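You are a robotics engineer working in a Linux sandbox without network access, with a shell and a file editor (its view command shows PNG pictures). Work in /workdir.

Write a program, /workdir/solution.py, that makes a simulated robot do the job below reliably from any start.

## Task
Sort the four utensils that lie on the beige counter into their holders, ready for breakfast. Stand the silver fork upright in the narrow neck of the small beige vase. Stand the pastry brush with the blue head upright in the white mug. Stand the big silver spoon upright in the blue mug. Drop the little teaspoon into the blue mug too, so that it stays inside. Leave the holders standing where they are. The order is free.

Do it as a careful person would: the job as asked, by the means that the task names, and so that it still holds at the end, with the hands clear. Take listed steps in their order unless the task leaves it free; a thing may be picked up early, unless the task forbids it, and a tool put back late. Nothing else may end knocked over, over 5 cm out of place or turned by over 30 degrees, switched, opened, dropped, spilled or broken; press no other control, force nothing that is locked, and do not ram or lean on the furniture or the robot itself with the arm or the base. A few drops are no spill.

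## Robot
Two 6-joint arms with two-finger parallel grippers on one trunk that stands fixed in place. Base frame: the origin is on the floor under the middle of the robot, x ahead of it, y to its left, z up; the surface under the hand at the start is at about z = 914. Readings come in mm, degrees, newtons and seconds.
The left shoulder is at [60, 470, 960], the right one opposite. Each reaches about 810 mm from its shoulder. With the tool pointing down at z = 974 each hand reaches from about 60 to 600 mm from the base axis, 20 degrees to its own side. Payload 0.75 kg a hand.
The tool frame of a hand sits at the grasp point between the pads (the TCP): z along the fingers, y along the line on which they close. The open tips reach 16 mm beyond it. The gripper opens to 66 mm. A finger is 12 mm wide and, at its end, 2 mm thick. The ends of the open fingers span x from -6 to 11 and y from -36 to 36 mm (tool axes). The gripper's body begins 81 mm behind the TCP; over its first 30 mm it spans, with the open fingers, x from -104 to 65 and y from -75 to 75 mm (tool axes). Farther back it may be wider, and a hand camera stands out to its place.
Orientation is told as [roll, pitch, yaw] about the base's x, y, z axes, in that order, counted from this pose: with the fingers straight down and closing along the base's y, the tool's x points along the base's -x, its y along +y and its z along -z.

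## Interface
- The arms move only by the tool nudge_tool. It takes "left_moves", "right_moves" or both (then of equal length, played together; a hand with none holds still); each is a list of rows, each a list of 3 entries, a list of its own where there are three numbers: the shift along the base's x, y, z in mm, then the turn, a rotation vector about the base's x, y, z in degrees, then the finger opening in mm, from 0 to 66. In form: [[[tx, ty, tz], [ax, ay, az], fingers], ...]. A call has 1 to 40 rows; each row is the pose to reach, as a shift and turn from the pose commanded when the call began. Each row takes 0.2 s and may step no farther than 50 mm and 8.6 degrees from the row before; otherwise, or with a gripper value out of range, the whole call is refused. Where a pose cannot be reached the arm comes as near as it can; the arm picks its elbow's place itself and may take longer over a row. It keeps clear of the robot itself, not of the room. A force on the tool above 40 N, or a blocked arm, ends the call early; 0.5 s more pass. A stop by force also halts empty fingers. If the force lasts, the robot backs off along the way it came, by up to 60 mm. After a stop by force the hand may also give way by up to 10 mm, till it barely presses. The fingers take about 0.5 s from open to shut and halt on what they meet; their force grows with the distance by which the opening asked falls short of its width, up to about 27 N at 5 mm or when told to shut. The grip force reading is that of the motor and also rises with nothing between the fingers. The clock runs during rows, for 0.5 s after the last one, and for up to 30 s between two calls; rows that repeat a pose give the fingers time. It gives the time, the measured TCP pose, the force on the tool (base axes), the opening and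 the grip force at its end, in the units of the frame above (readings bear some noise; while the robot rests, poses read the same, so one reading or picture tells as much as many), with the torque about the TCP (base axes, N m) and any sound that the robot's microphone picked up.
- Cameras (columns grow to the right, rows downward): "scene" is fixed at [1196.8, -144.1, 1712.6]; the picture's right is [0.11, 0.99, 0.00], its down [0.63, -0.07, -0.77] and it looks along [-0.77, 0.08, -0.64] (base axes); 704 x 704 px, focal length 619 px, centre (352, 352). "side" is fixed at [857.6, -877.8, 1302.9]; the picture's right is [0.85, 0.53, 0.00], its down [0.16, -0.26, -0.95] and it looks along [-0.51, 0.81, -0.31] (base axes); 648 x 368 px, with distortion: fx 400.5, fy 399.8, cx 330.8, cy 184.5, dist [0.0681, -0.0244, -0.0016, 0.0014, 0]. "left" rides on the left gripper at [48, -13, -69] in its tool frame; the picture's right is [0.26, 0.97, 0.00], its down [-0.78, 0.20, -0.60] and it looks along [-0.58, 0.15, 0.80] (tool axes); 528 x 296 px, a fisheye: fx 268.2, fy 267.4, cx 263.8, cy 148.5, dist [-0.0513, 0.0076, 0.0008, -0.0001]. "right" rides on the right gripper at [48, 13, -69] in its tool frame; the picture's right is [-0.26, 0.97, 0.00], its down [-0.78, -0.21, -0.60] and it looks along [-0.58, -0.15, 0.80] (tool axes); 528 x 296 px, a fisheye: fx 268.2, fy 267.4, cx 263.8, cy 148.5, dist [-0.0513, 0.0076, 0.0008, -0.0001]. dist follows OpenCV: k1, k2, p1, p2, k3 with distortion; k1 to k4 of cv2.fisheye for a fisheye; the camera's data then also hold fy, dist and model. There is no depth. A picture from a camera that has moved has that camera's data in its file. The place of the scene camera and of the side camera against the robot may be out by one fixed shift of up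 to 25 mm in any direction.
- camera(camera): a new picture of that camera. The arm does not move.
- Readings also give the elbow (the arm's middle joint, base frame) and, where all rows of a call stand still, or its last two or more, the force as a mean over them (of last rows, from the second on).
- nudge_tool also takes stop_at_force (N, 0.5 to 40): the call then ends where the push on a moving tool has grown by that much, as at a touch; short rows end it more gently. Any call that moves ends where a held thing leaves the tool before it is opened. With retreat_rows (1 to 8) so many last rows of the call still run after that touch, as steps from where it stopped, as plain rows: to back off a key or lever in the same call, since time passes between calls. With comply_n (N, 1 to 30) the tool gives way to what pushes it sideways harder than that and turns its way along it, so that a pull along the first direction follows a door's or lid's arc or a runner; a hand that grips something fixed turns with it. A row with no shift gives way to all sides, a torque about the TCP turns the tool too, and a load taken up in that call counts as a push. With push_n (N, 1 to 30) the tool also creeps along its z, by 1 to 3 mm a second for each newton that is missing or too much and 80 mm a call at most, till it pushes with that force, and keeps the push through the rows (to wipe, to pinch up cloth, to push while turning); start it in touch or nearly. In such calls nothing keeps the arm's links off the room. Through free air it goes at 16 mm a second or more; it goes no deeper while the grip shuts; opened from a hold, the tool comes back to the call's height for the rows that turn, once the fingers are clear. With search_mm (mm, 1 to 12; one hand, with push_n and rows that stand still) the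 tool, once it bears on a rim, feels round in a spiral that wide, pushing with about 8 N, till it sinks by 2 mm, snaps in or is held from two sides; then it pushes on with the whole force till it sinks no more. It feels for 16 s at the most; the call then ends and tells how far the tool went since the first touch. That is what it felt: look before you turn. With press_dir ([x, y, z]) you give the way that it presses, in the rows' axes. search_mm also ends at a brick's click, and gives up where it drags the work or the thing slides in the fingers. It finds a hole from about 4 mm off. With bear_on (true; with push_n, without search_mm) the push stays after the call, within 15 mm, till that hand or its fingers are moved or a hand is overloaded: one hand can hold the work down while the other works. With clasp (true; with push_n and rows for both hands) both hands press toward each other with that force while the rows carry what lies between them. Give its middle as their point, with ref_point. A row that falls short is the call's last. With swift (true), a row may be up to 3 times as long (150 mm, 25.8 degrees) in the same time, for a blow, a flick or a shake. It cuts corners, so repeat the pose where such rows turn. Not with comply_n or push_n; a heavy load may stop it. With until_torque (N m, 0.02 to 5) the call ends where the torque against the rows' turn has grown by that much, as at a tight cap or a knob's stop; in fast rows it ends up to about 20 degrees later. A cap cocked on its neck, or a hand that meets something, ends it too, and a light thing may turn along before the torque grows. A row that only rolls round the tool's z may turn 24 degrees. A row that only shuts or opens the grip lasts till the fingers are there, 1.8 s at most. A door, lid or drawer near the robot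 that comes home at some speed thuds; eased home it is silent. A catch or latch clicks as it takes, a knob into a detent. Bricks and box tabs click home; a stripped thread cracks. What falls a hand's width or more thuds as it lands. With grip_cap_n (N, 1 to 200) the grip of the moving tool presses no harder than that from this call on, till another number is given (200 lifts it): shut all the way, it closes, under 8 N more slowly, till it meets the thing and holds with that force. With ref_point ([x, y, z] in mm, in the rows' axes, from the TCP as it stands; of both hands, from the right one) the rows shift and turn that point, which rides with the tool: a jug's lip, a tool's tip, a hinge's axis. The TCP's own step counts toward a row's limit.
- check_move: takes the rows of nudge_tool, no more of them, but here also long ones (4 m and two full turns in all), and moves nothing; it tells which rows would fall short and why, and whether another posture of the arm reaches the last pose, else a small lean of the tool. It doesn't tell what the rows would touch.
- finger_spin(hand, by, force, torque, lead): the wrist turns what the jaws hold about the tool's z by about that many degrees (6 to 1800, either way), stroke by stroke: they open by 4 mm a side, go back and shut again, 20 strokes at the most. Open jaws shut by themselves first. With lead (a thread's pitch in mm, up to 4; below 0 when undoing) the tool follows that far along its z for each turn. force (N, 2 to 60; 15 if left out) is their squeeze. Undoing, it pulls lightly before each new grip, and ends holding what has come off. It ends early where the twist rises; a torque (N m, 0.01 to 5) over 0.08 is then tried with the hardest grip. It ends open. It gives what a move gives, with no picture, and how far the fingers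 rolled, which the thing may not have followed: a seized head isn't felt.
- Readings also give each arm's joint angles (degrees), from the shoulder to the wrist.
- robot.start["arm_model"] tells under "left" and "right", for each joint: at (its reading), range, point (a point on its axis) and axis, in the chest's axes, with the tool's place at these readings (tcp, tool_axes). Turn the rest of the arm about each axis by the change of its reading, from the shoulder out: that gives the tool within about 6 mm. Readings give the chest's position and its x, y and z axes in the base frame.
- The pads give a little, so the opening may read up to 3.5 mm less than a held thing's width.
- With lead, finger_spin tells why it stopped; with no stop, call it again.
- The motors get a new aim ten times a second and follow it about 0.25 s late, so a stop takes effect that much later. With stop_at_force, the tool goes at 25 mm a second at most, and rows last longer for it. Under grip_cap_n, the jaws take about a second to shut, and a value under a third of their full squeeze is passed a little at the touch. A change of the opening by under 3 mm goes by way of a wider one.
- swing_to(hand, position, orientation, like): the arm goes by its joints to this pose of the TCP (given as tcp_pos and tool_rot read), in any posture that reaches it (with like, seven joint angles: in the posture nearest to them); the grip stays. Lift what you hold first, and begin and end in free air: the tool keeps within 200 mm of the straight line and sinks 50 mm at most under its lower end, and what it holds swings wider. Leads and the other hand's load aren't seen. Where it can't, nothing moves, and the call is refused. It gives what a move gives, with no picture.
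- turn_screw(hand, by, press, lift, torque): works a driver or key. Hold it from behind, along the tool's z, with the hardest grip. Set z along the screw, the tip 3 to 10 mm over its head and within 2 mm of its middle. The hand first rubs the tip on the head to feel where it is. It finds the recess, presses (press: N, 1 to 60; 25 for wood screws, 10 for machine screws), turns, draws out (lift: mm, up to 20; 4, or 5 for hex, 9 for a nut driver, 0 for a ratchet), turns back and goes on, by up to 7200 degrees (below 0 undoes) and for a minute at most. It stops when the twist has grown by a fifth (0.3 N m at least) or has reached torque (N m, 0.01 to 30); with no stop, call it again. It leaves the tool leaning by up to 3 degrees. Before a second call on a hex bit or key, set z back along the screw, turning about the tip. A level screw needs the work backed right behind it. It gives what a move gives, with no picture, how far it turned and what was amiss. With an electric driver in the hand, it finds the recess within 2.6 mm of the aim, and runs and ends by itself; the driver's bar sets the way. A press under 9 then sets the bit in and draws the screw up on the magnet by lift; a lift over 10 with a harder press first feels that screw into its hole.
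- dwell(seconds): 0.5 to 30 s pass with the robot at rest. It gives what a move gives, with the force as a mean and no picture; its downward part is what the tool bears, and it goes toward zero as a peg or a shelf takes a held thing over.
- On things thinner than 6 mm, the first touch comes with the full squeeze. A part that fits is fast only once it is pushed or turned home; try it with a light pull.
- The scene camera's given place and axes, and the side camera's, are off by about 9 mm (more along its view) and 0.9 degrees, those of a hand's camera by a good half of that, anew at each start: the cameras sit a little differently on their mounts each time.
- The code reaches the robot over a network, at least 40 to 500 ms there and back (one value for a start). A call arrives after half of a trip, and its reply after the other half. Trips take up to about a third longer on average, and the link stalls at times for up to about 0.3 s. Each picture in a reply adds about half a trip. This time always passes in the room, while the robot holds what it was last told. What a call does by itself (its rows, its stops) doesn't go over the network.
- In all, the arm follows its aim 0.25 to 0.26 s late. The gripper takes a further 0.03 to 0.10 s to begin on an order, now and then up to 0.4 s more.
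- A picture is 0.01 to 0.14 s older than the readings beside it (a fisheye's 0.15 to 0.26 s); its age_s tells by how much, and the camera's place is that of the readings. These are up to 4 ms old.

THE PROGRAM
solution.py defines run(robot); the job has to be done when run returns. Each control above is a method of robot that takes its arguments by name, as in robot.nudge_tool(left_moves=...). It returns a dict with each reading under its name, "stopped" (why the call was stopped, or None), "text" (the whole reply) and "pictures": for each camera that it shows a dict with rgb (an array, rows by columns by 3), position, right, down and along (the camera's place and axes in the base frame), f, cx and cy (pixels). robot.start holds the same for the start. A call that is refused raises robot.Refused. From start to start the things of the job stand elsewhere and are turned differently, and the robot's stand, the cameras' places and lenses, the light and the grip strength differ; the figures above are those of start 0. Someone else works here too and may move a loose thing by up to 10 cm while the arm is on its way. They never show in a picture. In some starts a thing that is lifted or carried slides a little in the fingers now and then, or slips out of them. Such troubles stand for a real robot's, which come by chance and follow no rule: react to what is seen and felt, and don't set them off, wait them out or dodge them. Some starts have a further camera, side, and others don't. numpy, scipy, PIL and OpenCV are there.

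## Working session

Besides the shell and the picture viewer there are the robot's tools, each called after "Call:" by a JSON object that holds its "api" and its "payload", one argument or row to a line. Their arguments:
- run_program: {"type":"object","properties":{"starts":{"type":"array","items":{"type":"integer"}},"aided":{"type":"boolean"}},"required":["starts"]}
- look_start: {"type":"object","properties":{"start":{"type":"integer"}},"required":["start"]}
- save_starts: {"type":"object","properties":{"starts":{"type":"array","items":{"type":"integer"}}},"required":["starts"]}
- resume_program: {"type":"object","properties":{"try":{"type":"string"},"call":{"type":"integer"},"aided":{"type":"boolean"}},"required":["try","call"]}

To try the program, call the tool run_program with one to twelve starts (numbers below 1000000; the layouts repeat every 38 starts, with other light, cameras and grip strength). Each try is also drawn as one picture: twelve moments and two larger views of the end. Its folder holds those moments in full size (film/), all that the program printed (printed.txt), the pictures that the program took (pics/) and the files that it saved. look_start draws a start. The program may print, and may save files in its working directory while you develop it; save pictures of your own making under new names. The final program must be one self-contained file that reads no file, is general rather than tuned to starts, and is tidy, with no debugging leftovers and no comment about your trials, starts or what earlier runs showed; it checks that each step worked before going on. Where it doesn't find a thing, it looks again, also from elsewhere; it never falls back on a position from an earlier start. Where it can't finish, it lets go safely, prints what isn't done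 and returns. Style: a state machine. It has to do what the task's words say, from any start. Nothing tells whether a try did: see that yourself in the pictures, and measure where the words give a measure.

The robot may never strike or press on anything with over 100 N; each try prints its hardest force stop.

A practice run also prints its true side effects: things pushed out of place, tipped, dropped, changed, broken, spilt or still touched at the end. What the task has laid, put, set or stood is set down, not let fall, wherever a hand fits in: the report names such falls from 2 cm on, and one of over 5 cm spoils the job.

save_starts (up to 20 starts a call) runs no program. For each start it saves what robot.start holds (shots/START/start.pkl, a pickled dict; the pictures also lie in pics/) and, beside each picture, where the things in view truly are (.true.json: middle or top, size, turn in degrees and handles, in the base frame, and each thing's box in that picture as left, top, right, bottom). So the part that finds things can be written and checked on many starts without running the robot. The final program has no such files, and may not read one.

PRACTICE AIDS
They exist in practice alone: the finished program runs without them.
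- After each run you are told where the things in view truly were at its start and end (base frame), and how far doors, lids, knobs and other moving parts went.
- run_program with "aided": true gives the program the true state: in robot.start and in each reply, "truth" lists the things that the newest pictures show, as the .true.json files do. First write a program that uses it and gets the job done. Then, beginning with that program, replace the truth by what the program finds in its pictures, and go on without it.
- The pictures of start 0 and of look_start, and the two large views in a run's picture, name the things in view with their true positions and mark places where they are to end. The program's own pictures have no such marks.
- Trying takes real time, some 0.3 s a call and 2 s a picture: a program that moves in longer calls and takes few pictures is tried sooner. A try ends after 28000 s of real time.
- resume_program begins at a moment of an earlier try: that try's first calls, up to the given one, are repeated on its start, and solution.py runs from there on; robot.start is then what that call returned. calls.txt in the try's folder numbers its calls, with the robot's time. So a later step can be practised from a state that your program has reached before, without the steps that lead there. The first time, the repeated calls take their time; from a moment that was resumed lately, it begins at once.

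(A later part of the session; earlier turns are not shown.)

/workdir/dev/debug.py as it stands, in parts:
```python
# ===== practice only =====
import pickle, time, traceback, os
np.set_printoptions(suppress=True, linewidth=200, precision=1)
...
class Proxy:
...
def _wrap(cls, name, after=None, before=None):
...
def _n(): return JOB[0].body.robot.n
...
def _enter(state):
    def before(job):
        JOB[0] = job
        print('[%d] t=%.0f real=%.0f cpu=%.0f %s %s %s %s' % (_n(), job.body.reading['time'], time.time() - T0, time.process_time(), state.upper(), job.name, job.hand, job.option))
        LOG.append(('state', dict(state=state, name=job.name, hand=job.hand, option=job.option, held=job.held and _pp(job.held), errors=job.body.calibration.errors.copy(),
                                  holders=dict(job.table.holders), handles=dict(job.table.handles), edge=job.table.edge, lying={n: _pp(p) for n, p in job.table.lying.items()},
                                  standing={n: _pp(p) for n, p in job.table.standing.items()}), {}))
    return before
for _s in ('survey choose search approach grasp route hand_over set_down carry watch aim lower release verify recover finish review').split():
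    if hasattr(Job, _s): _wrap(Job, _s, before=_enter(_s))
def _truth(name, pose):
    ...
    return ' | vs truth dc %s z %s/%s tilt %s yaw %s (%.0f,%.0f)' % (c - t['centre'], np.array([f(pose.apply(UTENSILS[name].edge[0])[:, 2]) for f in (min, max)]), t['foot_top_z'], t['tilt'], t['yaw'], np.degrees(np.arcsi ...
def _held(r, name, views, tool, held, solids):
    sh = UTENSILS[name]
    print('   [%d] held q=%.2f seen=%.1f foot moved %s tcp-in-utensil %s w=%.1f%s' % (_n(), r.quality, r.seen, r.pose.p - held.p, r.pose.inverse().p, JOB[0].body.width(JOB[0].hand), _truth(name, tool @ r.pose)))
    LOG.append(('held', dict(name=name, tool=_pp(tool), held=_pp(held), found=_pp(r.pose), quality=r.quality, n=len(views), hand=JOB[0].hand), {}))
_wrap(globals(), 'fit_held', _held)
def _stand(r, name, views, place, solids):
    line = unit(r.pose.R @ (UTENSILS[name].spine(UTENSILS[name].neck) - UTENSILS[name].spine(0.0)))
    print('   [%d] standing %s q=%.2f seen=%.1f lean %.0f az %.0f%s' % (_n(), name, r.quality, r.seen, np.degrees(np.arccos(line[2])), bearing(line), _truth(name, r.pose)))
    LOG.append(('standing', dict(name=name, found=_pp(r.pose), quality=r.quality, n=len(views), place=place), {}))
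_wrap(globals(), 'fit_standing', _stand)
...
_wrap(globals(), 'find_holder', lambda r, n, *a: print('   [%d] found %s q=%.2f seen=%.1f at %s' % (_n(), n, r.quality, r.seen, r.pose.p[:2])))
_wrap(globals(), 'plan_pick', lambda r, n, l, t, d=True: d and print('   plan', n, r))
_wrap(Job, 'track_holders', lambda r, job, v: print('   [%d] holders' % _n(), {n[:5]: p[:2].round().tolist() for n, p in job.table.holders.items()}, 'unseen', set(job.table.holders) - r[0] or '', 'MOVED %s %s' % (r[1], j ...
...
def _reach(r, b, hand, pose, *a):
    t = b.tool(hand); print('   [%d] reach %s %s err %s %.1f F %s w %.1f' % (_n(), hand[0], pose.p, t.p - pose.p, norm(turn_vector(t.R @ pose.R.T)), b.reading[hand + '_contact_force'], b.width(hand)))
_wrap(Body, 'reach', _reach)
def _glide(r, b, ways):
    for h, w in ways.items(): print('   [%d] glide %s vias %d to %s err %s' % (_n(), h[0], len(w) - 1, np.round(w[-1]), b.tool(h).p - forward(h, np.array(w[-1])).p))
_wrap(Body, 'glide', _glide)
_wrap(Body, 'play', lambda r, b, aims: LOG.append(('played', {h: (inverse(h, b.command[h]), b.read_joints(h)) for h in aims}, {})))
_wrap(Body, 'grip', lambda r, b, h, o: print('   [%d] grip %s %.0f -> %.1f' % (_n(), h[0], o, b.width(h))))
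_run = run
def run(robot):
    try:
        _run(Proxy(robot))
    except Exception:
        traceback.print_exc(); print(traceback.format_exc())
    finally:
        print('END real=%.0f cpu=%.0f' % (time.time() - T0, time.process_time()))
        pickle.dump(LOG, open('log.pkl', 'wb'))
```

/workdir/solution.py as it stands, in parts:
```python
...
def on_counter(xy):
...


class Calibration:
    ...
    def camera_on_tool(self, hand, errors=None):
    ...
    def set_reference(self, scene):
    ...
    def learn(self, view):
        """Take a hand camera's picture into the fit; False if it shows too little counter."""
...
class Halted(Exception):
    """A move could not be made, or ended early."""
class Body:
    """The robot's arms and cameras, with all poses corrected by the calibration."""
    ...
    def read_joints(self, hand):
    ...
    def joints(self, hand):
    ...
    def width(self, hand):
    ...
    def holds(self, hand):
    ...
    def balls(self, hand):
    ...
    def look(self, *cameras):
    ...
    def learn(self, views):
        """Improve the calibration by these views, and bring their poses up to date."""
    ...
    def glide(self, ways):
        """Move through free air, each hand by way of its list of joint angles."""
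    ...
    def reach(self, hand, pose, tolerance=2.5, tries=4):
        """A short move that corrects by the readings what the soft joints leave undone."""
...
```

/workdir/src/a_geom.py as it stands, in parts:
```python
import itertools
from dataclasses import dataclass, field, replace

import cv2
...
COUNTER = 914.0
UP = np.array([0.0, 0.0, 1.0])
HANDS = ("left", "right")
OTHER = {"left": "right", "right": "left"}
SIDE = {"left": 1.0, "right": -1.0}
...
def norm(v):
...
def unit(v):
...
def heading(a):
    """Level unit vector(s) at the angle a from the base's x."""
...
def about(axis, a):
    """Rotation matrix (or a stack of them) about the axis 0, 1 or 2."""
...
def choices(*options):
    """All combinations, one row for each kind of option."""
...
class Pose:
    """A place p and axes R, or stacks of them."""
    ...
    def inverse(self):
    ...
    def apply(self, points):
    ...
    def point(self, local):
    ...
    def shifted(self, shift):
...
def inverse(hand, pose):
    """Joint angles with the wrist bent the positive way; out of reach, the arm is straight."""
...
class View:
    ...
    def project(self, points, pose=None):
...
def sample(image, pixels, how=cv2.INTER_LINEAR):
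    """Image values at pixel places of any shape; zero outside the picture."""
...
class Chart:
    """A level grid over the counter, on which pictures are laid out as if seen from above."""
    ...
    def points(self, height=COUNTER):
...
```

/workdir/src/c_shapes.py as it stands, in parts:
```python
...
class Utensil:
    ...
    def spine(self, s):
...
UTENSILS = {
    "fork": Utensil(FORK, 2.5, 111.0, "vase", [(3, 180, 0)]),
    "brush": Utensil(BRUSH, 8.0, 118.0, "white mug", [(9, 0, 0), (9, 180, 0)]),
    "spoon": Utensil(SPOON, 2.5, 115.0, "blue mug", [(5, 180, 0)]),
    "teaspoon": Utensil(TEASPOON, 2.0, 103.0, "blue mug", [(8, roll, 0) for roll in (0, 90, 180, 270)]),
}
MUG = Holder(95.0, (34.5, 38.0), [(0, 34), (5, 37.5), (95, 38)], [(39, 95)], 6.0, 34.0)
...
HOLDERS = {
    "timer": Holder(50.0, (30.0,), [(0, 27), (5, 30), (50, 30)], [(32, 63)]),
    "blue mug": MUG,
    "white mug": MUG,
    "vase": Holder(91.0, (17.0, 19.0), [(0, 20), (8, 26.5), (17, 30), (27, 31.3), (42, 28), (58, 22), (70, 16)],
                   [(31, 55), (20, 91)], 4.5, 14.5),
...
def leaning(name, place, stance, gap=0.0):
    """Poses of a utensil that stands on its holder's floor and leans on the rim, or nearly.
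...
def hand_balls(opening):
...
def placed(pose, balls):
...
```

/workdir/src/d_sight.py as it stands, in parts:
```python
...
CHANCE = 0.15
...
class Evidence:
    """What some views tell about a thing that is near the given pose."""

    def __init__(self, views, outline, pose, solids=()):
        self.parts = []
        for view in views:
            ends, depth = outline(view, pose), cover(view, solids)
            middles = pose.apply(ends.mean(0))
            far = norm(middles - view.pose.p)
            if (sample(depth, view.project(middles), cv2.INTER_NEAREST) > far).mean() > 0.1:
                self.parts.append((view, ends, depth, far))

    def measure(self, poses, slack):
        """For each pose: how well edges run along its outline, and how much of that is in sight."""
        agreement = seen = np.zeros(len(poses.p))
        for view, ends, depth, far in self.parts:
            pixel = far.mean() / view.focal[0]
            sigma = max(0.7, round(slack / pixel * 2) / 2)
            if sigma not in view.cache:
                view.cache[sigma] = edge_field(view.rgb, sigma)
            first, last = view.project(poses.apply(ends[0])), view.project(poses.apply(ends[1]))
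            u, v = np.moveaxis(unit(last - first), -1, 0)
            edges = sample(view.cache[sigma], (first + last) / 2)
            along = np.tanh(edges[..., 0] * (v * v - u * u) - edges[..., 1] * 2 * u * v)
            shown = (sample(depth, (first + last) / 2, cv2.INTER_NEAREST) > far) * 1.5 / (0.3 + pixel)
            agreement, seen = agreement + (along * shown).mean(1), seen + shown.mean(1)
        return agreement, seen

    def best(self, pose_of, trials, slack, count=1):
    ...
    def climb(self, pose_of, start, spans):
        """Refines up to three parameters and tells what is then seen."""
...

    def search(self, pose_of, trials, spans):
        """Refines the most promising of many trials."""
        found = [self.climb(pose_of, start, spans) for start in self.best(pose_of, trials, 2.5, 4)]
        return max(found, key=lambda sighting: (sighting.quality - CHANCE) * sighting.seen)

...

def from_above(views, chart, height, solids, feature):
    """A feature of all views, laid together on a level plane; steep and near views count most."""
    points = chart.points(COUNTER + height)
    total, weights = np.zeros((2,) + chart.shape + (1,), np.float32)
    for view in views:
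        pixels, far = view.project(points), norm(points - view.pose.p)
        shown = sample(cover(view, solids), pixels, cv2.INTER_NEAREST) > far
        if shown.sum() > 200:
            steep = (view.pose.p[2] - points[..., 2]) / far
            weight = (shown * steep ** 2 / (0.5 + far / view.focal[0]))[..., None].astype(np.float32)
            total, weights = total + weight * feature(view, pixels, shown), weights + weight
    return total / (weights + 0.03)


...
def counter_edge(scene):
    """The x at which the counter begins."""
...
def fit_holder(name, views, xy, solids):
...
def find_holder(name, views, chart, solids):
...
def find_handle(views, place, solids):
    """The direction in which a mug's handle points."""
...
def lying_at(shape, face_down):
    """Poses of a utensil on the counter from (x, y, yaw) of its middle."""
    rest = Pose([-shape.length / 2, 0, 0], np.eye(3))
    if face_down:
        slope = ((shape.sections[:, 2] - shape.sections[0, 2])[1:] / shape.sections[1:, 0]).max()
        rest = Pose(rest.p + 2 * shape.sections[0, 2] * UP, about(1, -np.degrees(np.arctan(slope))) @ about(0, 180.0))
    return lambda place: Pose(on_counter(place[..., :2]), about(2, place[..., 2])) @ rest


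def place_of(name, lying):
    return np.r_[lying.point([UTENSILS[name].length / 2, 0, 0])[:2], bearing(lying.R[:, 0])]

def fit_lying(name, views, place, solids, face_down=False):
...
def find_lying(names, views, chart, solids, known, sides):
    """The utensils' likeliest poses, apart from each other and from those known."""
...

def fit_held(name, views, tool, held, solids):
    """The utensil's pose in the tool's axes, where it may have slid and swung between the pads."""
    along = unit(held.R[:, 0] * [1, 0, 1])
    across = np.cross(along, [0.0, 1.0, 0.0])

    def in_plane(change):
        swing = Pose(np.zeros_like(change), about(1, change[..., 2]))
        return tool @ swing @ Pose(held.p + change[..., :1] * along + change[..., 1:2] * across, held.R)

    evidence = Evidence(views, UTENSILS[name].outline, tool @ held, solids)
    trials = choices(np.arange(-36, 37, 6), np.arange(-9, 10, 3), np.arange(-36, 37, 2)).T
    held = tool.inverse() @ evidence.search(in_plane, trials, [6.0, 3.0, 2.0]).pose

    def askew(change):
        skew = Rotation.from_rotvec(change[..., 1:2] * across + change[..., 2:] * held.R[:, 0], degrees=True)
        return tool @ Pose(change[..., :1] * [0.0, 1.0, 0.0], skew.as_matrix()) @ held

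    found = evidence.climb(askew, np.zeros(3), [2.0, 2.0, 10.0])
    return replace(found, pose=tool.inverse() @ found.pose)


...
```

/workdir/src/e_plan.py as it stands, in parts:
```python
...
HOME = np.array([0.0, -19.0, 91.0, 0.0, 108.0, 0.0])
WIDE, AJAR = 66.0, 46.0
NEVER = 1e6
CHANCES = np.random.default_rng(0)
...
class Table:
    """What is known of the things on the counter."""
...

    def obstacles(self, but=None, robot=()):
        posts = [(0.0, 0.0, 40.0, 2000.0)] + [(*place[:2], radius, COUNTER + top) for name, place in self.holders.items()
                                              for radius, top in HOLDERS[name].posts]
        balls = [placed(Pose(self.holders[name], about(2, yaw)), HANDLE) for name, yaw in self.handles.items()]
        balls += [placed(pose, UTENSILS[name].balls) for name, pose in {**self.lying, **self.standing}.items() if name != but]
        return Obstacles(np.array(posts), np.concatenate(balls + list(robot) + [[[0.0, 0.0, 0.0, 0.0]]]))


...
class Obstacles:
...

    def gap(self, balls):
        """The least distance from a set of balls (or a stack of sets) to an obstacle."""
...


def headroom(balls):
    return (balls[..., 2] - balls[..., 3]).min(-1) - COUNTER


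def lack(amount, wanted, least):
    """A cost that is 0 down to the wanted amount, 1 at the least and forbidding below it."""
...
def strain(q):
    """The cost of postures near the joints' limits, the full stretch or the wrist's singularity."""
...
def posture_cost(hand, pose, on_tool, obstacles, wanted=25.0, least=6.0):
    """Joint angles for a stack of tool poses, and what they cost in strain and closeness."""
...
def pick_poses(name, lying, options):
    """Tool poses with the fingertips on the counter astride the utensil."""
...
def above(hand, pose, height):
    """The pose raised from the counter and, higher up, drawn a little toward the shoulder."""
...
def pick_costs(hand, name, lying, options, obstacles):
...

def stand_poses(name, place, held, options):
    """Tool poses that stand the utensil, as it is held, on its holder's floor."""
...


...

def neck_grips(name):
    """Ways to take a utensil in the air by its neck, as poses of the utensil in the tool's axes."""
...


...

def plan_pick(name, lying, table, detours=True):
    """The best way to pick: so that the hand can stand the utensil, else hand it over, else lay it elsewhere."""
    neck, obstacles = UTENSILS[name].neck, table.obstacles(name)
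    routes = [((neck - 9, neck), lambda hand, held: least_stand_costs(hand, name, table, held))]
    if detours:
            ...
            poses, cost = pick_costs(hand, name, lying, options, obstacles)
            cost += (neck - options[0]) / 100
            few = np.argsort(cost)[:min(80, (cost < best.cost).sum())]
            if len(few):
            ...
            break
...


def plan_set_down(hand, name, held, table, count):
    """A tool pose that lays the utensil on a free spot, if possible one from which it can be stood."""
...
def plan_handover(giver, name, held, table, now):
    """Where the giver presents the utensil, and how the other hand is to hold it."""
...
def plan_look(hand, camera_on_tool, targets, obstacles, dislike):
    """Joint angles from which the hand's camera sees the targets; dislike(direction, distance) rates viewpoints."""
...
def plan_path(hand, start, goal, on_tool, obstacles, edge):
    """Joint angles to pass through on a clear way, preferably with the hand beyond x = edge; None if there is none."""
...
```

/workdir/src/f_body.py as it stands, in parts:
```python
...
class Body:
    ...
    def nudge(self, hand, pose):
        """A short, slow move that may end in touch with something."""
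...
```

```bash
cd /workdir && python - <<'E'
s=open('/workdir/src/c_shapes.py').read()
s=s.replace('[(8, roll, 0) for roll','[(13, roll, 0) for roll')
open('/workdir/src/c_shapes.py','w').write(s)

s=open('/workdir/src/d_sight.py').read()
s=s.replace('''    """What some views tell about a thing that is near the given pose."""

    def __init__(self, views, outline, pose, solids=()):
        self.parts = []
''','''    """What some views tell about a thing that is near the given pose.

    If the thing may be in a holder, `mouth` gives the middle and the radius of that holder's opening.
    """

    def __init__(self, views, outline, pose, solids, mouth=None):
        self.parts, self.mouth = [], mouth
''')
s=s.replace('''    def measure(self, poses, slack):''','''    def through_mouth(self, view, points):
        """Whether the points are above the rim, or seen through the opening."""
        middle, radius = self.mouth
        depth, sight = middle[2] - points[..., 2:], view.pose.p - points
        crossing = points + sight * depth / np.maximum(sight[..., 2:], 1.0)
        return (depth[..., 0] < 0) | ((norm(crossing - middle) < radius) & (depth[..., 0] < 2 * radius))

    def measure(self, poses, slack):''')
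s=s.replace('''            first, last = view.project(poses.apply(ends[0])), view.project(poses.apply(ends[1]))
''','''            first, last = view.project(poses.apply(ends[0])), view.project(poses.apply(ends[1]))
''')
s=s.replace('''> far) * 1.5 / (0.3 + pixel)
''','''> far) * 1.5 / (0.3 + pixel)
            if self.mouth:
                shown *= self.through_mouth(view, poses.apply(ends.mean(0)))
''')
old=s[s.index('    def search(self, pose_of'):s.index('def from_above')]
s=s.replace(old,'''    def search(self, pose_of, trials, spans, expected):
        """Refines what is expected and the most promising of many trials; those must be clearly better to win."""
        found = [self.climb(pose_of, start, spans) for start in (expected, *self.best(pose_of, trials, 2.5, 4))]
        weights = np.array([(one.quality - CHANCE) * one.seen for one in found])
        return found[weights.argmax() if weights.max() > 1.25 * weights[0] + 0.08 else 0]

    def share(self, test, points):
        """The part of these points' sightings whose colour passes the test; a middling one if they are hidden."""
        passed, seen = 0.1, 0.3
        for view, _, depth, _ in self.parts:
            pixels = view.project(points(view))
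            shown = sample(depth, pixels, cv2.INTER_NEAREST) > norm(points(view) - view.pose.p)
            passed, seen = passed + (shown & test(sample(view.rgb, pixels))).sum(), seen + shown.sum()
        return passed / seen


''')
old=s[s.index('    if face_down:\n        slope'):s.index('    return lambda place: Pose(on_counter(place')]
s=s.replace(old,'''    if face_down:
        s, _, height = shape.sections.T
        slopes = np.linspace(-0.2, 0.2, 81)
        tops = (height - slopes[:, None] * (s - shape.length / 2)).max(1)
        slope = slopes[tops.argmin()]
        rest = Pose(rest.p + (tops.min() - slope * shape.length / 2 + shape.thickness / 2) * UP,
                    about(1, -np.degrees(np.arctan(slope))) @ about(0, 180.0))
''')
old=s[s.index('def fit_held'):]
s=s.replace(old,'''def mouth_of(name, place):
    holder = HOLDERS[UTENSILS[name].holder]
    return place + holder.height * UP, holder.lips[0] - 2


def fit_held(name, views, tool, held, place, solids):
    """The utensil's pose in the tool's axes, where it may have slid and swung between the pads."""
    along = unit(held.R[:, 0] * [1, 0, 1])
    across = np.cross(along, [0.0, 1.0, 0.0])

    def in_plane(change):
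        swing = Pose(np.zeros_like(change), about(1, change[..., 2]))
        return tool @ swing @ Pose(held.p + change[..., :1] * along + change[..., 1:2] * across, held.R)

    evidence = Evidence(views, UTENSILS[name].outline, tool @ held, solids, mouth_of(name, place))
    trials = choices(np.arange(-36, 37, 6), np.arange(-9, 10, 3), np.arange(-36, 37, 2)).T
    held = tool.inverse() @ evidence.search(in_plane, trials, [6.0, 3.0, 2.0], np.zeros(3)).pose

    def askew(change):
        skew = Rotation.from_rotvec(change[..., 1:2] * across + change[..., 2:] * held.R[:, 0], degrees=True)
        return tool @ Pose(change[..., :1] * [0.0, 1.0, 0.0], skew.as_matrix()) @ held

    found = evidence.climb(askew, np.zeros(3), [2.0, 2.0, 10.0])
    return replace(found, pose=tool.inverse() @ found.pose)


def fit_standing(name, views, place, solids, stance):
    """The pose of a utensil that stands in its holder, where it was left in the given stance."""
    shape, holder = UTENSILS[name], HOLDERS[UTENSILS[name].holder]
    evidence = Evidence(views, shape.outline, leaning(name, place, stance), solids, mouth_of(name, place))
    most = np.degrees(np.arctan(2.4 * holder.bore / holder.height)) + 2
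    trials = choices(np.arange(0, 360, 6), np.arange(2, most, 2), np.arange(0, 360, 45)).T
    return evidence.search(lambda trial: leaning(name, place, np.moveaxis(trial, -1, 0)), trials, [6.0, 2.0, 25.0], stance[:3])
''')
open('/workdir/src/d_sight.py','w').write(s)

s=open('/workdir/src/e_plan.py').read()
old=s[s.index('def stand_poses'):s.index('def neck_grips')]
s=s.replace(old,'''def stand_poses(name, place, held, stances):
    """Tool poses that stand the utensil as it is held, and how far off the floor the fingers must let it go."""
    grip = held.inverse()
    tool = leaning(name, place, stances, 1.5) @ Pose(grip.p[..., None, :], grip.R[..., None, :, :])
    drop = np.maximum(COUNTER + HOLDERS[UTENSILS[name].holder].height + 18 - tool.p[..., 2], 0)
    return tool.shifted(drop[..., None] * UP), drop


def hover_rise(name):
    holder = HOLDERS[UTENSILS[name].holder]
    return holder.height - holder.floor + 22.0


def withdrawn(pose, distance):
    return pose.shifted(-distance * pose.R[..., 2])


def backed_off(pose, distance):
    return pose.shifted(distance * (0.2 * UP - unit(pose.R[..., 2] * [1, 1, 0.6])))


def all_stances(name):
    return np.array([(azimuth, *stance) for azimuth in range(0, 360, 10) for stance in UTENSILS[name].stances], float).T


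def stand_costs(hand, name, table, held, stances):
    """What each stance costs, for one way of holding the utensil or for a stack of them."""
    place, obstacles = table.holders[UTENSILS[name].holder], table.obstacles(name)
    poses, drop = stand_poses(name, place, held, stances)
    flat = Pose(poses.p.reshape(-1, 3), poses.R.reshape(-1, 3, 3))
    stages = (flat, flat.shifted(hover_rise(name) / 2 * UP), flat.shifted(hover_rise(name) * UP), backed_off(flat, 50.0))
    cost = np.max([posture_cost(hand, stage, hand_balls(AJAR), obstacles, 22.0, 5.0)[1] for stage in stages], axis=0)
    own = np.concatenate([placed(leaning(name, place, stances).shifted(rise * UP), UTENSILS[name].balls) for rise in (0, 30, 60)], 1)
    crowding = np.clip(1 - obstacles.gap_to_balls(own) / 14, 0, None) ** 2
    return cost.reshape(drop.shape) + stances[3] + 2 * crowding + lack(-drop, 0.0, -40.0 if name == "teaspoon" else -17.0)


def least_stand_costs(hand, name, table, held):
    return stand_costs(hand, name, table, held, all_stances(name)).min(-1)


''')
old=s[s.index('    def gap(self, balls):'):s.index('def headroom')]
s=s.replace(old,'''    def gap_to_balls(self, balls):
        apart = cdist(balls.reshape(-1, 4)[:, :3], self.balls[:, :3]) - self.balls[:, 3]
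        return (apart.min(-1).reshape(balls.shape[:-1]) - balls[..., 3]).min(-1)

    def gap(self, balls):
        """The least distance from a set of balls (or a stack of sets) to an obstacle."""
        aside = norm(balls[..., None, :2] - self.posts[:, :2]) - self.posts[:, 2]
        over = balls[..., 2:3] - self.posts[:, 3]
        apart = np.hypot(np.maximum(aside, 0), np.maximum(over, 0)) + np.minimum(np.maximum(aside, over), 0)
        return np.minimum((apart.min(-1) - balls[..., 3]).min(-1), self.gap_to_balls(balls))


''')
s=s.replace('''def plan_pick(name, lying, table, detours=True):
    """The best way to pick: so that the hand can stand the utensil, else hand it over, else lay it elsewhere."""''','''def plan_pick(name, lying, table, detours=True, whim=0.0):
    """The best way to pick: so that the hand can stand the utensil, else hand it over, else lay it elsewhere.

    With some whim, it is one of the nearly best ways.
    """''')
s=s.replace('''            cost += (neck - options[0]) / 100
''','''            cost += (neck - options[0]) / 100 + CHANCES.uniform(0, whim, len(cost))
''')
s=s.replace("routes = [((neck - 9, neck),","routes = [((neck - 6, neck),")
open('/workdir/src/e_plan.py','w').write(s)
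E
cat > src/g_job.py <<'E'


# ------------------------------------------------------------------- the job

SURVEY = np.array([[46, 30, 38, -59, 96, -147], [25, 28, 37, 45, 66, 78], [38, 11, 62, 10, 47, 131],
                   [-1, 9, 56, 41, 87, 94], [9, -14, 107, 60, 59, 117]], float)
MIRROR = np.array([-1, 1, 1, -1, 1, -1])
CLEAR_HOLDER, CLEAR_LYING, CLEAR_HELD, CLEAR_STANDING = 0.32, 0.44, 0.25, 0.3
FAMILIAR = 0.72  # a thing that is where it was expected need only be this part as clear
MOST_VISITS, MOST_SEARCHES, MOST_REVIEWS = 9, 3, 3


class Job:
    """A state machine: each state is a method that returns the next state."""

    def __init__(self, robot):
        self.body, self.table = Body(robot), Table()
        self.name = self.hand = self.held = self.option = None
        self.visits, self.searches = Counter(), Counter()
        self.stances, self.unseen, self.handled, self.abandoned = {}, set(), set(), set()

    def run(self):
        state = self.survey
        while state:
            self.visits[state.__name__, self.name] += 1
            if self.visits[state.__name__, self.name] > MOST_VISITS and state not in (self.choose, self.finish):
                state = self.give_up
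            try:
                state = state()
            except Halted as reason:
                print(f"Interrupted in {state.__name__}: {reason}")
                state = self.recover

    # ---- moving

    def obstacles(self, hand):
        other = [self.body.balls(OTHER[hand])]
        if self.held is not None and hand != self.hand:
            other.append(placed(self.body.tool(self.hand) @ self.held, UTENSILS[self.name].balls))
        return self.table.obstacles(robot=other)

    def travel(self, hand, goal):
        on_tool, edge = hand_balls(max(self.body.width(hand), self.body.arms[hand].opening)), 0.0
        if self.held is not None and hand == self.hand:
            on_tool, edge = np.concatenate([on_tool, placed(self.held, UTENSILS[self.name].balls)]), self.table.edge + 80
        for _ in range(3):
            way = plan_path(hand, self.body.joints(hand), goal, on_tool, self.obstacles(hand), edge)
            if way is not None:
                return self.body.glide({hand: way})
        raise Halted("no clear way")

    def go_home(self, hand):
        if abs(self.body.joints(hand) - HOME).max() > 8:
            self.travel(hand, HOME)

    def look_at(self, hand, targets, dislike):
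        """Bring a free hand's camera to where it sees the targets; False if there is no such place."""
        self.body.arms[hand].opening = WIDE
        camera = self.body.calibration.camera_on_tool(hand)
        goal = plan_look(hand, camera, targets, self.obstacles(hand), dislike)
        if goal is not None:
            self.travel(hand, goal)
        return goal is not None

    # ---- seeing

    def around(self, place, reach, step):
        return Chart(step, (max(place[0] - reach, self.table.edge), place[1] - reach), place[:2] + reach)

    def whole_counter(self, step):
        return Chart(step, (self.table.edge, -750.0), (930.0, 750.0))

    def place(self, name):
        """Where the utensil's holder stands."""
        return self.table.holders[UTENSILS[name].holder]

    def note_holder(self, name, place, views):
        """Record where a holder stands; True if that is news."""
        table, before = self.table, self.table.holders.get(name)
        table.holders[name] = place
        for utensil in table.standing:
            if UTENSILS[utensil].holder == name and before is not None:
                table.standing[utensil] = table.standing[utensil].shifted(place - before)
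        moved = before is None or norm(place - before) > 12
        if moved and HOLDERS[name] is MUG:
            table.handles[name] = find_handle(views, place, table.solids())
        return moved

    def track_holders(self, views):
        """Bring the holders' places up to date; gives the names of those seen and of those that moved."""
        seen, moved = set(), set()
        for name, place in list(self.table.holders.items()):
            solids, least = self.table.solids(name), FAMILIAR * CLEAR_HOLDER
            found = fit_holder(name, views, place[:2], solids)
            if found.quality < CLEAR_HOLDER and found.seen > 0.4:
                elsewhere = find_holder(name, views, self.around(place, 170, 2.0), solids)
                if elsewhere.quality > CLEAR_HOLDER and self.table.has_room(name, elsewhere.pose.p):
                    found = elsewhere
            if found.quality > least and found.seen > 0.4:
                seen.add(name)
                if self.note_holder(name, found.pose.p, views):
                    moved.add(name)
        return seen, moved

    def find_missing(self, views):
        table = self.table
        for name in HOLDERS:
            if name not in table.holders:
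                found = find_holder(name, views, self.whole_counter(2.0), table.solids())
                if found.quality > CLEAR_HOLDER and table.has_room(name, found.pose.p):
                    self.note_holder(name, found.pose.p, views)
        names = [name for name in UTENSILS if name not in table.lying and (name not in table.standing or name in self.unseen)]
        if names:
            found = find_lying(names, views, self.whole_counter(3.0), table.solids(), table.lying, self.sides(*names))
            for name in names:
                if found[name].quality > CLEAR_LYING:
                    table.lying[name] = found[name].pose
                    table.standing.pop(name, None)
                    self.unseen.discard(name)

    def sides(self, *names):
        """Whether these utensils can lie face down."""
        return (False, True) if self.handled & set(names) else (False,)

    def see_lying(self, views):
        """Measure the utensil where it was last seen; False if it isn't there."""
        lying = self.table.lying[self.name]
        found = fit_lying(self.name, views, place_of(self.name, lying), self.table.solids(), lying.R[2, 2] < 0)
        if found.quality > FAMILIAR * CLEAR_LYING:
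            self.table.lying[self.name] = found.pose
        return found.quality

    def see_held(self, views):
        """Measure how the utensil sits in the fingers now."""
        name = self.name
        found = fit_held(name, views, self.body.tool(self.hand), self.held, self.place(name), self.table.solids(UTENSILS[name].holder))
        if found.quality > CLEAR_HELD:
            self.held = found.pose
        return found.quality > CLEAR_HELD

    def see_standing(self, name, views):
        found = fit_standing(name, views, self.place(name), self.table.solids(UTENSILS[name].holder), self.stances[name])
        if found.quality > CLEAR_STANDING and found.seen > 0.4:
            self.table.standing[name] = found.pose
            self.unseen.discard(name)
        else:
            self.unseen.add(name)

    # ---- states

    def survey(self):
        """Look at the counter from several postures, which also calibrates arms and cameras."""
        body = self.body
        views = [body.view(camera, body.robot.start["pictures"][camera]) for camera in ("scene", *HANDS)]
        self.table.edge = counter_edge(views[0])
        body.calibration.set_reference(views.pop(0))
        for right, left in zip(SURVEY, np.roll(SURVEY, 2, 0) * MIRROR):
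            body.glide({"right": right[None], "left": left[None]})
            views += body.look(*HANDS)
        body.glide({hand: HOME[None] for hand in HANDS})
        views += body.look("scene")
        body.learn(views)
        self.table.edge = counter_edge(views[-1])
        self.find_missing(views)
        return self.choose

    def choose(self):
        """Look for what is missing, or take the next utensil that can be picked."""
        table = self.table
        left = [name for name in UTENSILS if name not in table.standing and name not in self.abandoned]
        missing = {shape.holder for shape in UTENSILS.values()} - set(table.holders) | set(left) - set(table.lying) | self.unseen
        if any(self.searches[name] < MOST_SEARCHES for name in missing):
            self.searches.update(missing)
            return self.search
        for name in left:
            if name in table.lying and UTENSILS[name].holder in table.holders:
                pick = plan_pick(name, table.lying[name], table, whim=0.5 * max(0, self.visits["approach", name] - 1))
                if pick.cost < NEVER:
                    self.name, self.hand, self.option = name, pick.hand, pick.option
                    return self.approach
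        return self.finish

    def search(self):
        """Look from new places for whatever isn't found, on the counter and in the holders."""
        views = []
        for hand in HANDS:
            self.go_home(hand)
        views += self.body.look("scene")
        for hand, y in itertools.product(HANDS, (40.0, 330.0)):
            spot = on_counter(CHANCES.normal([520.0, y * SIDE[hand]], 50.0))
            if self.look_at(hand, spot[None], lambda outward, distance: abs(distance - 400) / 100 - 3 * outward[:, 2]):
                views += self.body.look(hand)
            if y > 100:
                self.go_home(hand)
        self.body.learn(views)
        self.track_holders(views)
        for name in list(self.unseen):
            self.see_standing(name, views)
        self.find_missing(views)
        return self.choose

    def pick_pose(self):
        return pick_poses(self.name, self.table.lying[self.name], self.option[:, None])[0]

    def approach(self):
        """Hover over the utensil and make sure that it and the holders are still where they were."""
        body, table, name, hand = self.body, self.table, self.name, self.hand
        self.go_home(OTHER[hand])
        body.arms[hand].opening = AJAR
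        self.travel(hand, inverse(hand, above(hand, self.pick_pose(), 80.0)))
        views = body.look("scene", hand)
        body.learn(views)
        _, moved = self.track_holders(views)
        before, quality = table.lying[name], self.see_lying(views)
        others = {other: pose for other, pose in table.lying.items() if other != name}
        found = find_lying([name], views, self.around(place_of(name, before), 220, 3.0), table.solids(), others, self.sides(name))[name]
        if found.quality > max(CLEAR_LYING, quality + 0.05):
            table.lying[name] = found.pose
        elif quality < FAMILIAR * CLEAR_LYING:
            del table.lying[name]
            return self.choose
        cost = pick_costs(hand, name, table.lying[name], self.option[:, None], table.obstacles(name))[1][0]
        if moved or cost >= NEVER or norm(table.lying[name].p - before.p) > 15:
            return self.choose
        return self.grasp

    def grasp(self):
        """Look once more from just above, go down astride the utensil, shut and lift."""
        body, table, name, hand = self.body, self.table, self.name, self.hand
        body.reach(hand, above(hand, self.pick_pose(), 28.0), 4.0, 2)
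        views = body.look("scene", hand)
        if self.see_lying(views) < FAMILIAR * CLEAR_LYING or self.track_holders(views[:1])[1]:
            body.reach(hand, above(hand, self.pick_pose(), 80.0), 10.0, 2)
            return self.approach
        pose = self.pick_pose()
        body.reach(hand, pose.shifted(14 * UP), 3.0, 3)
        body.nudge(hand, pose.shifted(-3 * UP))
        body.grip(hand, 0.0)
        self.handled.add(name)
        held = body.tool(hand).inverse() @ table.lying[name]
        if not body.holds(hand):
            body.grip(hand, AJAR)
            body.reach(hand, above(hand, pose, 80.0), 10.0, 2)
            return self.approach
        del table.lying[name]
        self.held = held.shifted([0.0, -held.point(UTENSILS[name].spine(self.option[0]))[1], 0.0])
        body.reach(hand, above(hand, pose, 30.0), 10.0, 1)
        body.reach(hand, above(hand, pose, 80.0), 10.0, 2)
        return self.route

    def route(self):
        """Decide how the utensil in the fingers gets to its holder."""
        name, hand = self.name, self.hand
        if not self.body.holds(hand):
            return self.recover
        stances = all_stances(name)
        cost = stand_costs(hand, name, self.table, self.held, stances)
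        if cost.min() < NEVER:
            postures = inverse(hand, stand_poses(name, self.place(name), self.held, stances)[0])
            self.stances[name] = stances[:, np.argmin(cost + abs(postures - self.body.joints(hand)).sum(1) / 1500)]
            return self.carry
        if self.held.inverse().p[0] < UTENSILS[name].neck - 40:
            return self.hand_over
        return self.set_down

    def hand_over(self):
        """Pass the utensil in the air to the other hand, which takes it by the neck."""
        body, name, giver, taker = self.body, self.name, self.hand, OTHER[self.hand]
        plan = plan_handover(giver, name, self.held, self.table, body.joints(giver))
        if plan is None:
            return self.set_down
        giving, grip = plan
        self.travel(giver, inverse(giver, giving))
        body.arms[taker].opening = AJAR

        def taking():
            return body.tool(giver) @ self.held @ grip.inverse()

        self.travel(taker, inverse(taker, withdrawn(taking(), 70.0)))
        for distance in (70.0, 30.0):
            body.reach(taker, withdrawn(taking(), distance), 4.0, 2)
            if not self.see_held(body.look("scene", taker)) or self.held.inverse().p[0] > UTENSILS[name].neck - 28:
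                body.reach(taker, withdrawn(taking(), 70.0), 10.0, 1)
                return self.set_down
        body.reach(taker, taking(), 2.5, 3)
        body.grip(taker, 0.0)
        if not body.holds(taker):
            body.grip(taker, AJAR)
            body.reach(taker, withdrawn(taking(), 70.0), 10.0, 1)
            return self.route
        self.hand, self.held = taker, body.tool(taker).inverse() @ body.tool(giver) @ self.held
        self.held = self.held.shifted([0.0, -self.held.point(UTENSILS[name].spine(UTENSILS[name].neck))[1], 0.0])
        body.grip(giver, AJAR)
        body.reach(giver, withdrawn(body.tool(giver), 70.0), 10.0, 1)
        self.go_home(giver)
        return self.route

    def set_down(self):
        """Lay the utensil on a free spot, to pick it anew."""
        body, name, hand = self.body, self.name, self.hand
        self.go_home(OTHER[hand])
        pose = plan_set_down(hand, name, self.held, self.table, 12)
        if pose is None:
            raise Halted("no free spot")
        self.travel(hand, inverse(hand, above(hand, pose, 80.0)))
        body.reach(hand, above(hand, pose, 20.0), 4.0, 2)
        body.nudge(hand, pose)
        body.grip(hand, AJAR)
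        self.table.lying[name], self.held = pose @ self.held, None
        body.reach(hand, above(hand, pose, 80.0), 10.0, 2)
        return self.choose

    def stand_pose(self, rise):
        """The tool's pose with the utensil's foot so far over the holder's floor, and a little away from the rim."""
        stance = self.stances[self.name]
        poses, drop = stand_poses(self.name, self.place(self.name), self.held, stance[:, None])
        return poses[0].shifted(max(rise - drop[0], min(rise, 0.0)) * UP - np.clip(rise / 4 - 2, 0, 6) * heading(stance[0]))

    def carry(self):
        """Bring the utensil upright over its holder."""
        name, hand = self.name, self.hand
        self.go_home(OTHER[hand])
        goals = [inverse(hand, self.stand_pose(hover_rise(name) + extra)) for extra in (45.0, 30.0, 15.0, 0.0)]
        self.travel(hand, next((goal for goal in goals if strain(goal) < NEVER), goals[-1]))
        return self.watch

    def watch(self):
        """Bring the other hand's camera to where it sees the utensil and the holder's mouth."""
        tool = self.body.tool(self.hand)
        foot = tool.point(self.held.p)

        def dislike(outward, distance):
            return (((distance - 250) / 150) ** 2 + ((abs(outward @ tool.R[:, 1]) - 0.75) / 0.3) ** 2
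                    + ((outward[:, 2] - 0.35) / 0.3) ** 2)

        self.look_at(OTHER[self.hand], np.array([foot - 50 * UP, foot, tool.p + 25 * UP]), dislike)
        return self.aim

    def sight_line_up(self):
        """Look at utensil and holder; True if both are seen."""
        views = self.body.look("scene", OTHER[self.hand])
        seen, _ = self.track_holders(views)
        return self.see_held(views) and UTENSILS[self.name].holder in seen

    def off_line(self, rise):
        """How far the tool is beside where it should be; very far if that place has become unfit."""
        cost = stand_costs(self.hand, self.name, self.table, self.held, self.stances[self.name][:, None])[0]
        return norm((self.stand_pose(rise).p - self.body.tool(self.hand).p)[:2]) if cost < NEVER else NEVER

    def aim(self):
        """Line the utensil's foot up with the holder's mouth."""
        body, top = self.body, hover_rise(self.name)
        if not body.holds(self.hand):
            return self.recover
        if not self.sight_line_up():
            return self.watch
        if self.off_line(top) > 45:
            return self.route
        body.reach(self.hand, self.stand_pose(top), 4.0, 3)
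        return self.lower

    def lower(self):
        """Go down into the holder, and check on the way that the foot is inside."""
        body, hand, top = self.body, self.hand, hover_rise(self.name)
        for rise, tolerance, check in ((top - 15, 3.0, True), (top - 17, 3.0, False), (top - 45, 4.0, False), (28.0, 3.0, True), (8.0, 2.0, False)):
            body.reach(hand, self.stand_pose(rise), tolerance, 3)
            if check:
                self.sight_line_up()
                if self.off_line(rise) > 16:
                    body.reach(hand, body.tool(hand).shifted((top - rise) * UP), 10.0, 2)
                    return self.aim
        body.nudge(hand, self.stand_pose(-3.0))
        return self.release

    def release(self):
        """Let the utensil settle between barely parted fingers, then open them and back off."""
        body, name, hand = self.body, self.name, self.hand
        self.table.standing[name], self.held = body.tool(hand) @ self.held, None
        self.unseen.add(name)
        body.grip(hand, body.width(hand) + 6.0, AJAR)
        body.reach(hand, backed_off(body.tool(hand), 50.0), 10.0, 2)
        return self.verify

    def verify(self):
        """See that the utensil stands in its holder."""
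        views = self.body.look("scene", *HANDS)
        self.track_holders(views)
        self.see_standing(self.name, views)
        return self.choose

    def recover(self):
        """After a stop or a slip: get clear, and go on with the utensil if it is still in the fingers."""
        body = self.body
        if self.held is not None and not body.holds(self.hand):
            self.held = None
        for hand in HANDS:
            if self.held is None or hand != self.hand:
                body.grip(hand, AJAR)
            if headroom(body.balls(hand)[:len(hand_balls(0))]) < 60:
                body.reach(hand, above(hand, body.tool(hand), 60.0), 15.0, 1)
        return self.choose if self.held is None else self.route

    def give_up(self):
        self.abandoned.add(self.name)
        self.held = None
        return self.choose

    def finish(self):
        for hand in HANDS:
            self.go_home(hand)
        for name in UTENSILS:
            if name not in self.table.standing or name in self.unseen:
                print(f"Not done: the {name} is not seen in the {UTENSILS[name].holder}.")


def run(robot):
    Job(robot).run()
E
python - <<'E'
s=open('/workdir/src/a_geom.py').read()
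s=s.replace('import itertools\n','import itertools\nfrom collections import Counter\n'); open('/workdir/src/a_geom.py','w').write(s)
s=open('/workdir/src/e_plan.py').read()
s=s.replace('''    def obstacles(self, but=None''','''    def has_room(self, name, place):
        """Whether a holder could stand there, beside the others."""
        return all(norm(place - self.holders[other]) > HOLDERS[name].radius + HOLDERS[other].radius - 8
                   for other in self.holders if other != name)

    def obstacles(self, but=None''')
open('/workdir/src/e_plan.py','w').write(s)
s=open('/workdir/dev/debug.py').read()
s=s.replace("def _held(r, name, views, tool, held, solids):","def _held(r, name, views, tool, held, place, solids):")
s=s.replace("def _stand(r, name, views, place, solids):","def _stand(r, name, views, place, solids, stance):")
s=s.replace("'   [%d] standing %s q=%.2f seen=%.1f lean %.0f az %.0f%s' % (_n(), name,","'   [%d] standing %s %s q=%.2f seen=%.1f lean %.0f az %.0f%s' % (_n(), name, stance[:3],")
s=s.replace("quality=r.quality, n=len(views), place=place)","quality=r.quality, n=len(views), place=place, stance=stance)")
s=s.replace("lambda r, n, l, t, d=True: d and print('   plan', n, r))","lambda r, n, l, t, d=True, whim=0: d and print('   plan', n, r))")
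s=s.replace("_wrap(Body, 'reach', _reach)","_wrap(Body, 'reach', _reach)\n_wrap(Body, 'nudge', lambda r, b, h, p: sys._getframe(2).f_code.co_name != 'reach' and _reach(r, b, h, p))")
s=s.replace("import pickle, time","import sys, pickle, time")
s=s.replace("(inverse(h, b.command[h]), b.read_joints(h))","(inverse(h, b.arms[h].command), b.arms[h].q.copy())")
s=s.replace("lambda r, b, h, o: print('   [%d] grip %s %.0f -> %.1f' % (_n(), h[0], o, b.width(h)))","lambda r, b, h, *o: print('   [%d] grip %s %.0f -> %.1f F %s z %.1f' % (_n(), h[0], o[-1], b.width(h), b.reading[h + '_contact_force'], b.tool(h).p[2]))")
s=s.replace("verify recover finish review'","verify recover finish review give_up'")
s=s.replace("job.hand, job.option))\n","job.hand, job.option if state in ('approach', 'grasp') else job.stances.get(job.name)))\n")
s=s.replace("_run = run\n","""_wrap(Job, 'see_lying', lambda r, job, v: print('   [%d] lying q=%.2f%s' % (_n(), r, _truth(job.name, job.table.lying[job.name]))))
if os.path.exists('/workdir/dev/variants.py'): pass
_run = run
""").replace("if os.path.exists('/workdir/dev/variants.py'): pass\n","")
s=s.replace("        _run(Proxy(robot))","        globals().get('variant', lambda r: 0)(robot)\n        _run(Proxy(robot))")
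open('/workdir/dev/debug.py','w').write(s)
E
cat > build.sh <<'E'
#!/bin/bash
cd /workdir
cat src/[a-z]_*.py > solution.py
[ "$1" = final ] || cat dev/debug.py $1 >> solution.py
python -c "import ast;ast.parse(open('solution.py').read())" && wc -l solution.py
E
./build.sh; cat tmp/fake.py; cat tmp/t11.py
```

```text
1796 solution.py
# dry run without physics: kinematic robot, true geometry in place of sight
import sys; sys.path.insert(0,'/workdir/tmp')
exec(open('/workdir/solution.py').read())
from lib import true_table, shot_truth
import lib
class Fake:
    class Refused(Exception): pass
    def __init__(s,i):
        s.start=pickle.load(open(f'/workdir/shots/{i}/start.pkl','rb')); s.cmd={h:read_pose(s.start,h) for h in HANDS}; s.w={h:66 for h in HANDS}; s.t=0; s.T=true_table(shot_truth(i)); s.mingap=1e9
    def nudge_tool(s,**k):
        for h in HANDS:
            if h+'_moves' in k:
                R=k[h+'_moves']; assert 0<len(R)<=40; P=[s.cmd[h]]+[s.cmd[h].adjusted(np.r_[r[0],r[1]]) for r in R]
                for a,b in zip(P,P[1:]): assert norm(a.p-b.p)<=50 and norm(turn_vector(a.R@b.R.T))<=8.6,(norm(a.p-b.p),norm(turn_vector(a.R@b.R.T)))
                s.cmd[h]=P[-1]; s.w[h]=max(R[-1][2],5)
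        s.t+=.5+.2*len(R); r={'time':s.t,'stopped':None}
        for h in HANDS:
            P=forward(h,inverse(h,s.cmd[h])+DROOP); r[h+'_tcp_pos']=P.p; r[h+'_tool_rot']=Rotation.from_matrix(P.R@TOOL_DOWN).as_euler('xyz',degrees=True); r[h+'_grip_width']=s.w[h]; r[h+'_contact_force']=0
        return r
def dry(i):
    F=Fake(i); G=globals()
    Body.look=lambda s,*c:[View('scene',F.start['pictures']['scene']) for _ in c]; Body.learn=lambda s,v:None; Calibration.set_reference=lambda s,v:None
    G['counter_edge']=lambda v:min(p.p[0] for p in F.T.lying.values())-30
    def fm(job,v): job.table.holders=F.T.holders; job.table.handles=F.T.handles; job.table.lying={n:Pose(p.p,p.R) for n,p in F.T.lying.items()}
    Job.find_missing=fm; Job.track_holders=lambda j,v:(set(j.table.holders),set())
    G['find_lying']=lambda names,*a:{n:Sighting(Pose(F.T.lying[n].p,F.T.lying[n].R),.7,2) for n in names}
    G['fit_lying']=lambda n,*a:Sighting(Pose(F.T.lying[n].p,F.T.lying[n].R),.7,2)
    G['fit_held']=lambda n,v,t,h,s:Sighting(h,.7,2)
    last={}
    rel=Job.release
    def release(j): last[j.name]=j.body.tool(j.hand)@j.held; return rel(j)
    Job.release=release
    G['fit_standing']=lambda n,*a:Sighting(last[n],.7,2)
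    try: _run(Proxy(F))
    finally: Job.release=rel
for i in sys.argv[1:]: print('=====',i); dry(int(i))
from lib import *
for i in range(20):
    t=true_table(shot_truth(i)); out=[]
    for n in ('fork','brush','teaspoon','spoon'):
        sh=UTENSILS[n]; U=t.lying[n]; ob=t.obstacles(n); place=t.holders[sh.holder]; res=[]
        for h in HANDS:
            opt=choices([sh.neck-8,sh.neck],np.arange(-40,46,10),[-20,-10,0,10,20],[0,180])
            P,c=pick_costs(h,n,U,opt,ob); ok=np.flatnonzero(c<NEVER); best=None
            if len(ok):
                so=stand_options(n,h,place); _,sc=stand_costs(h,n,place,P[ok].inverse()@U,so,ob); tot=c[ok]+sc.min(1); k=tot.argmin()
                if tot[k]<NEVER: best='%s %.1f+%.1f a%d r%d f%d l%d'%(h[0],c[ok][k],sc[k].min(),*opt[1:,ok[k]],so[1,sc[k].argmin()])
            if best: res.append(best)
        if not res:
            for h in HANDS:
                opt=choices([sh.neck-55],np.arange(-40,46,10),[-20,-10,0,10,20],[0,180]); c=pick_costs(h,n,U,opt,ob)[1].min()
                g=choices(np.arange(0,46,10),[0,180]); G=Pose(np.tile(sh.spine(sh.neck),(g.shape[1],1)),slanted(g[0],0*g[0],g[1]))
                sc=stand_costs(h,n,place,G.inverse(),stand_options(n,h,place),ob)[1].min()
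                res.append('[%s pick %s stand %s]'%(h[0],'%.1f'%c if c<NEVER else '-','%.1f'%sc if sc<NEVER else '-'))
        out.append(n[:3]+': '+' '.join(res))
    print(i,' | '.join(out),flush=True)
```

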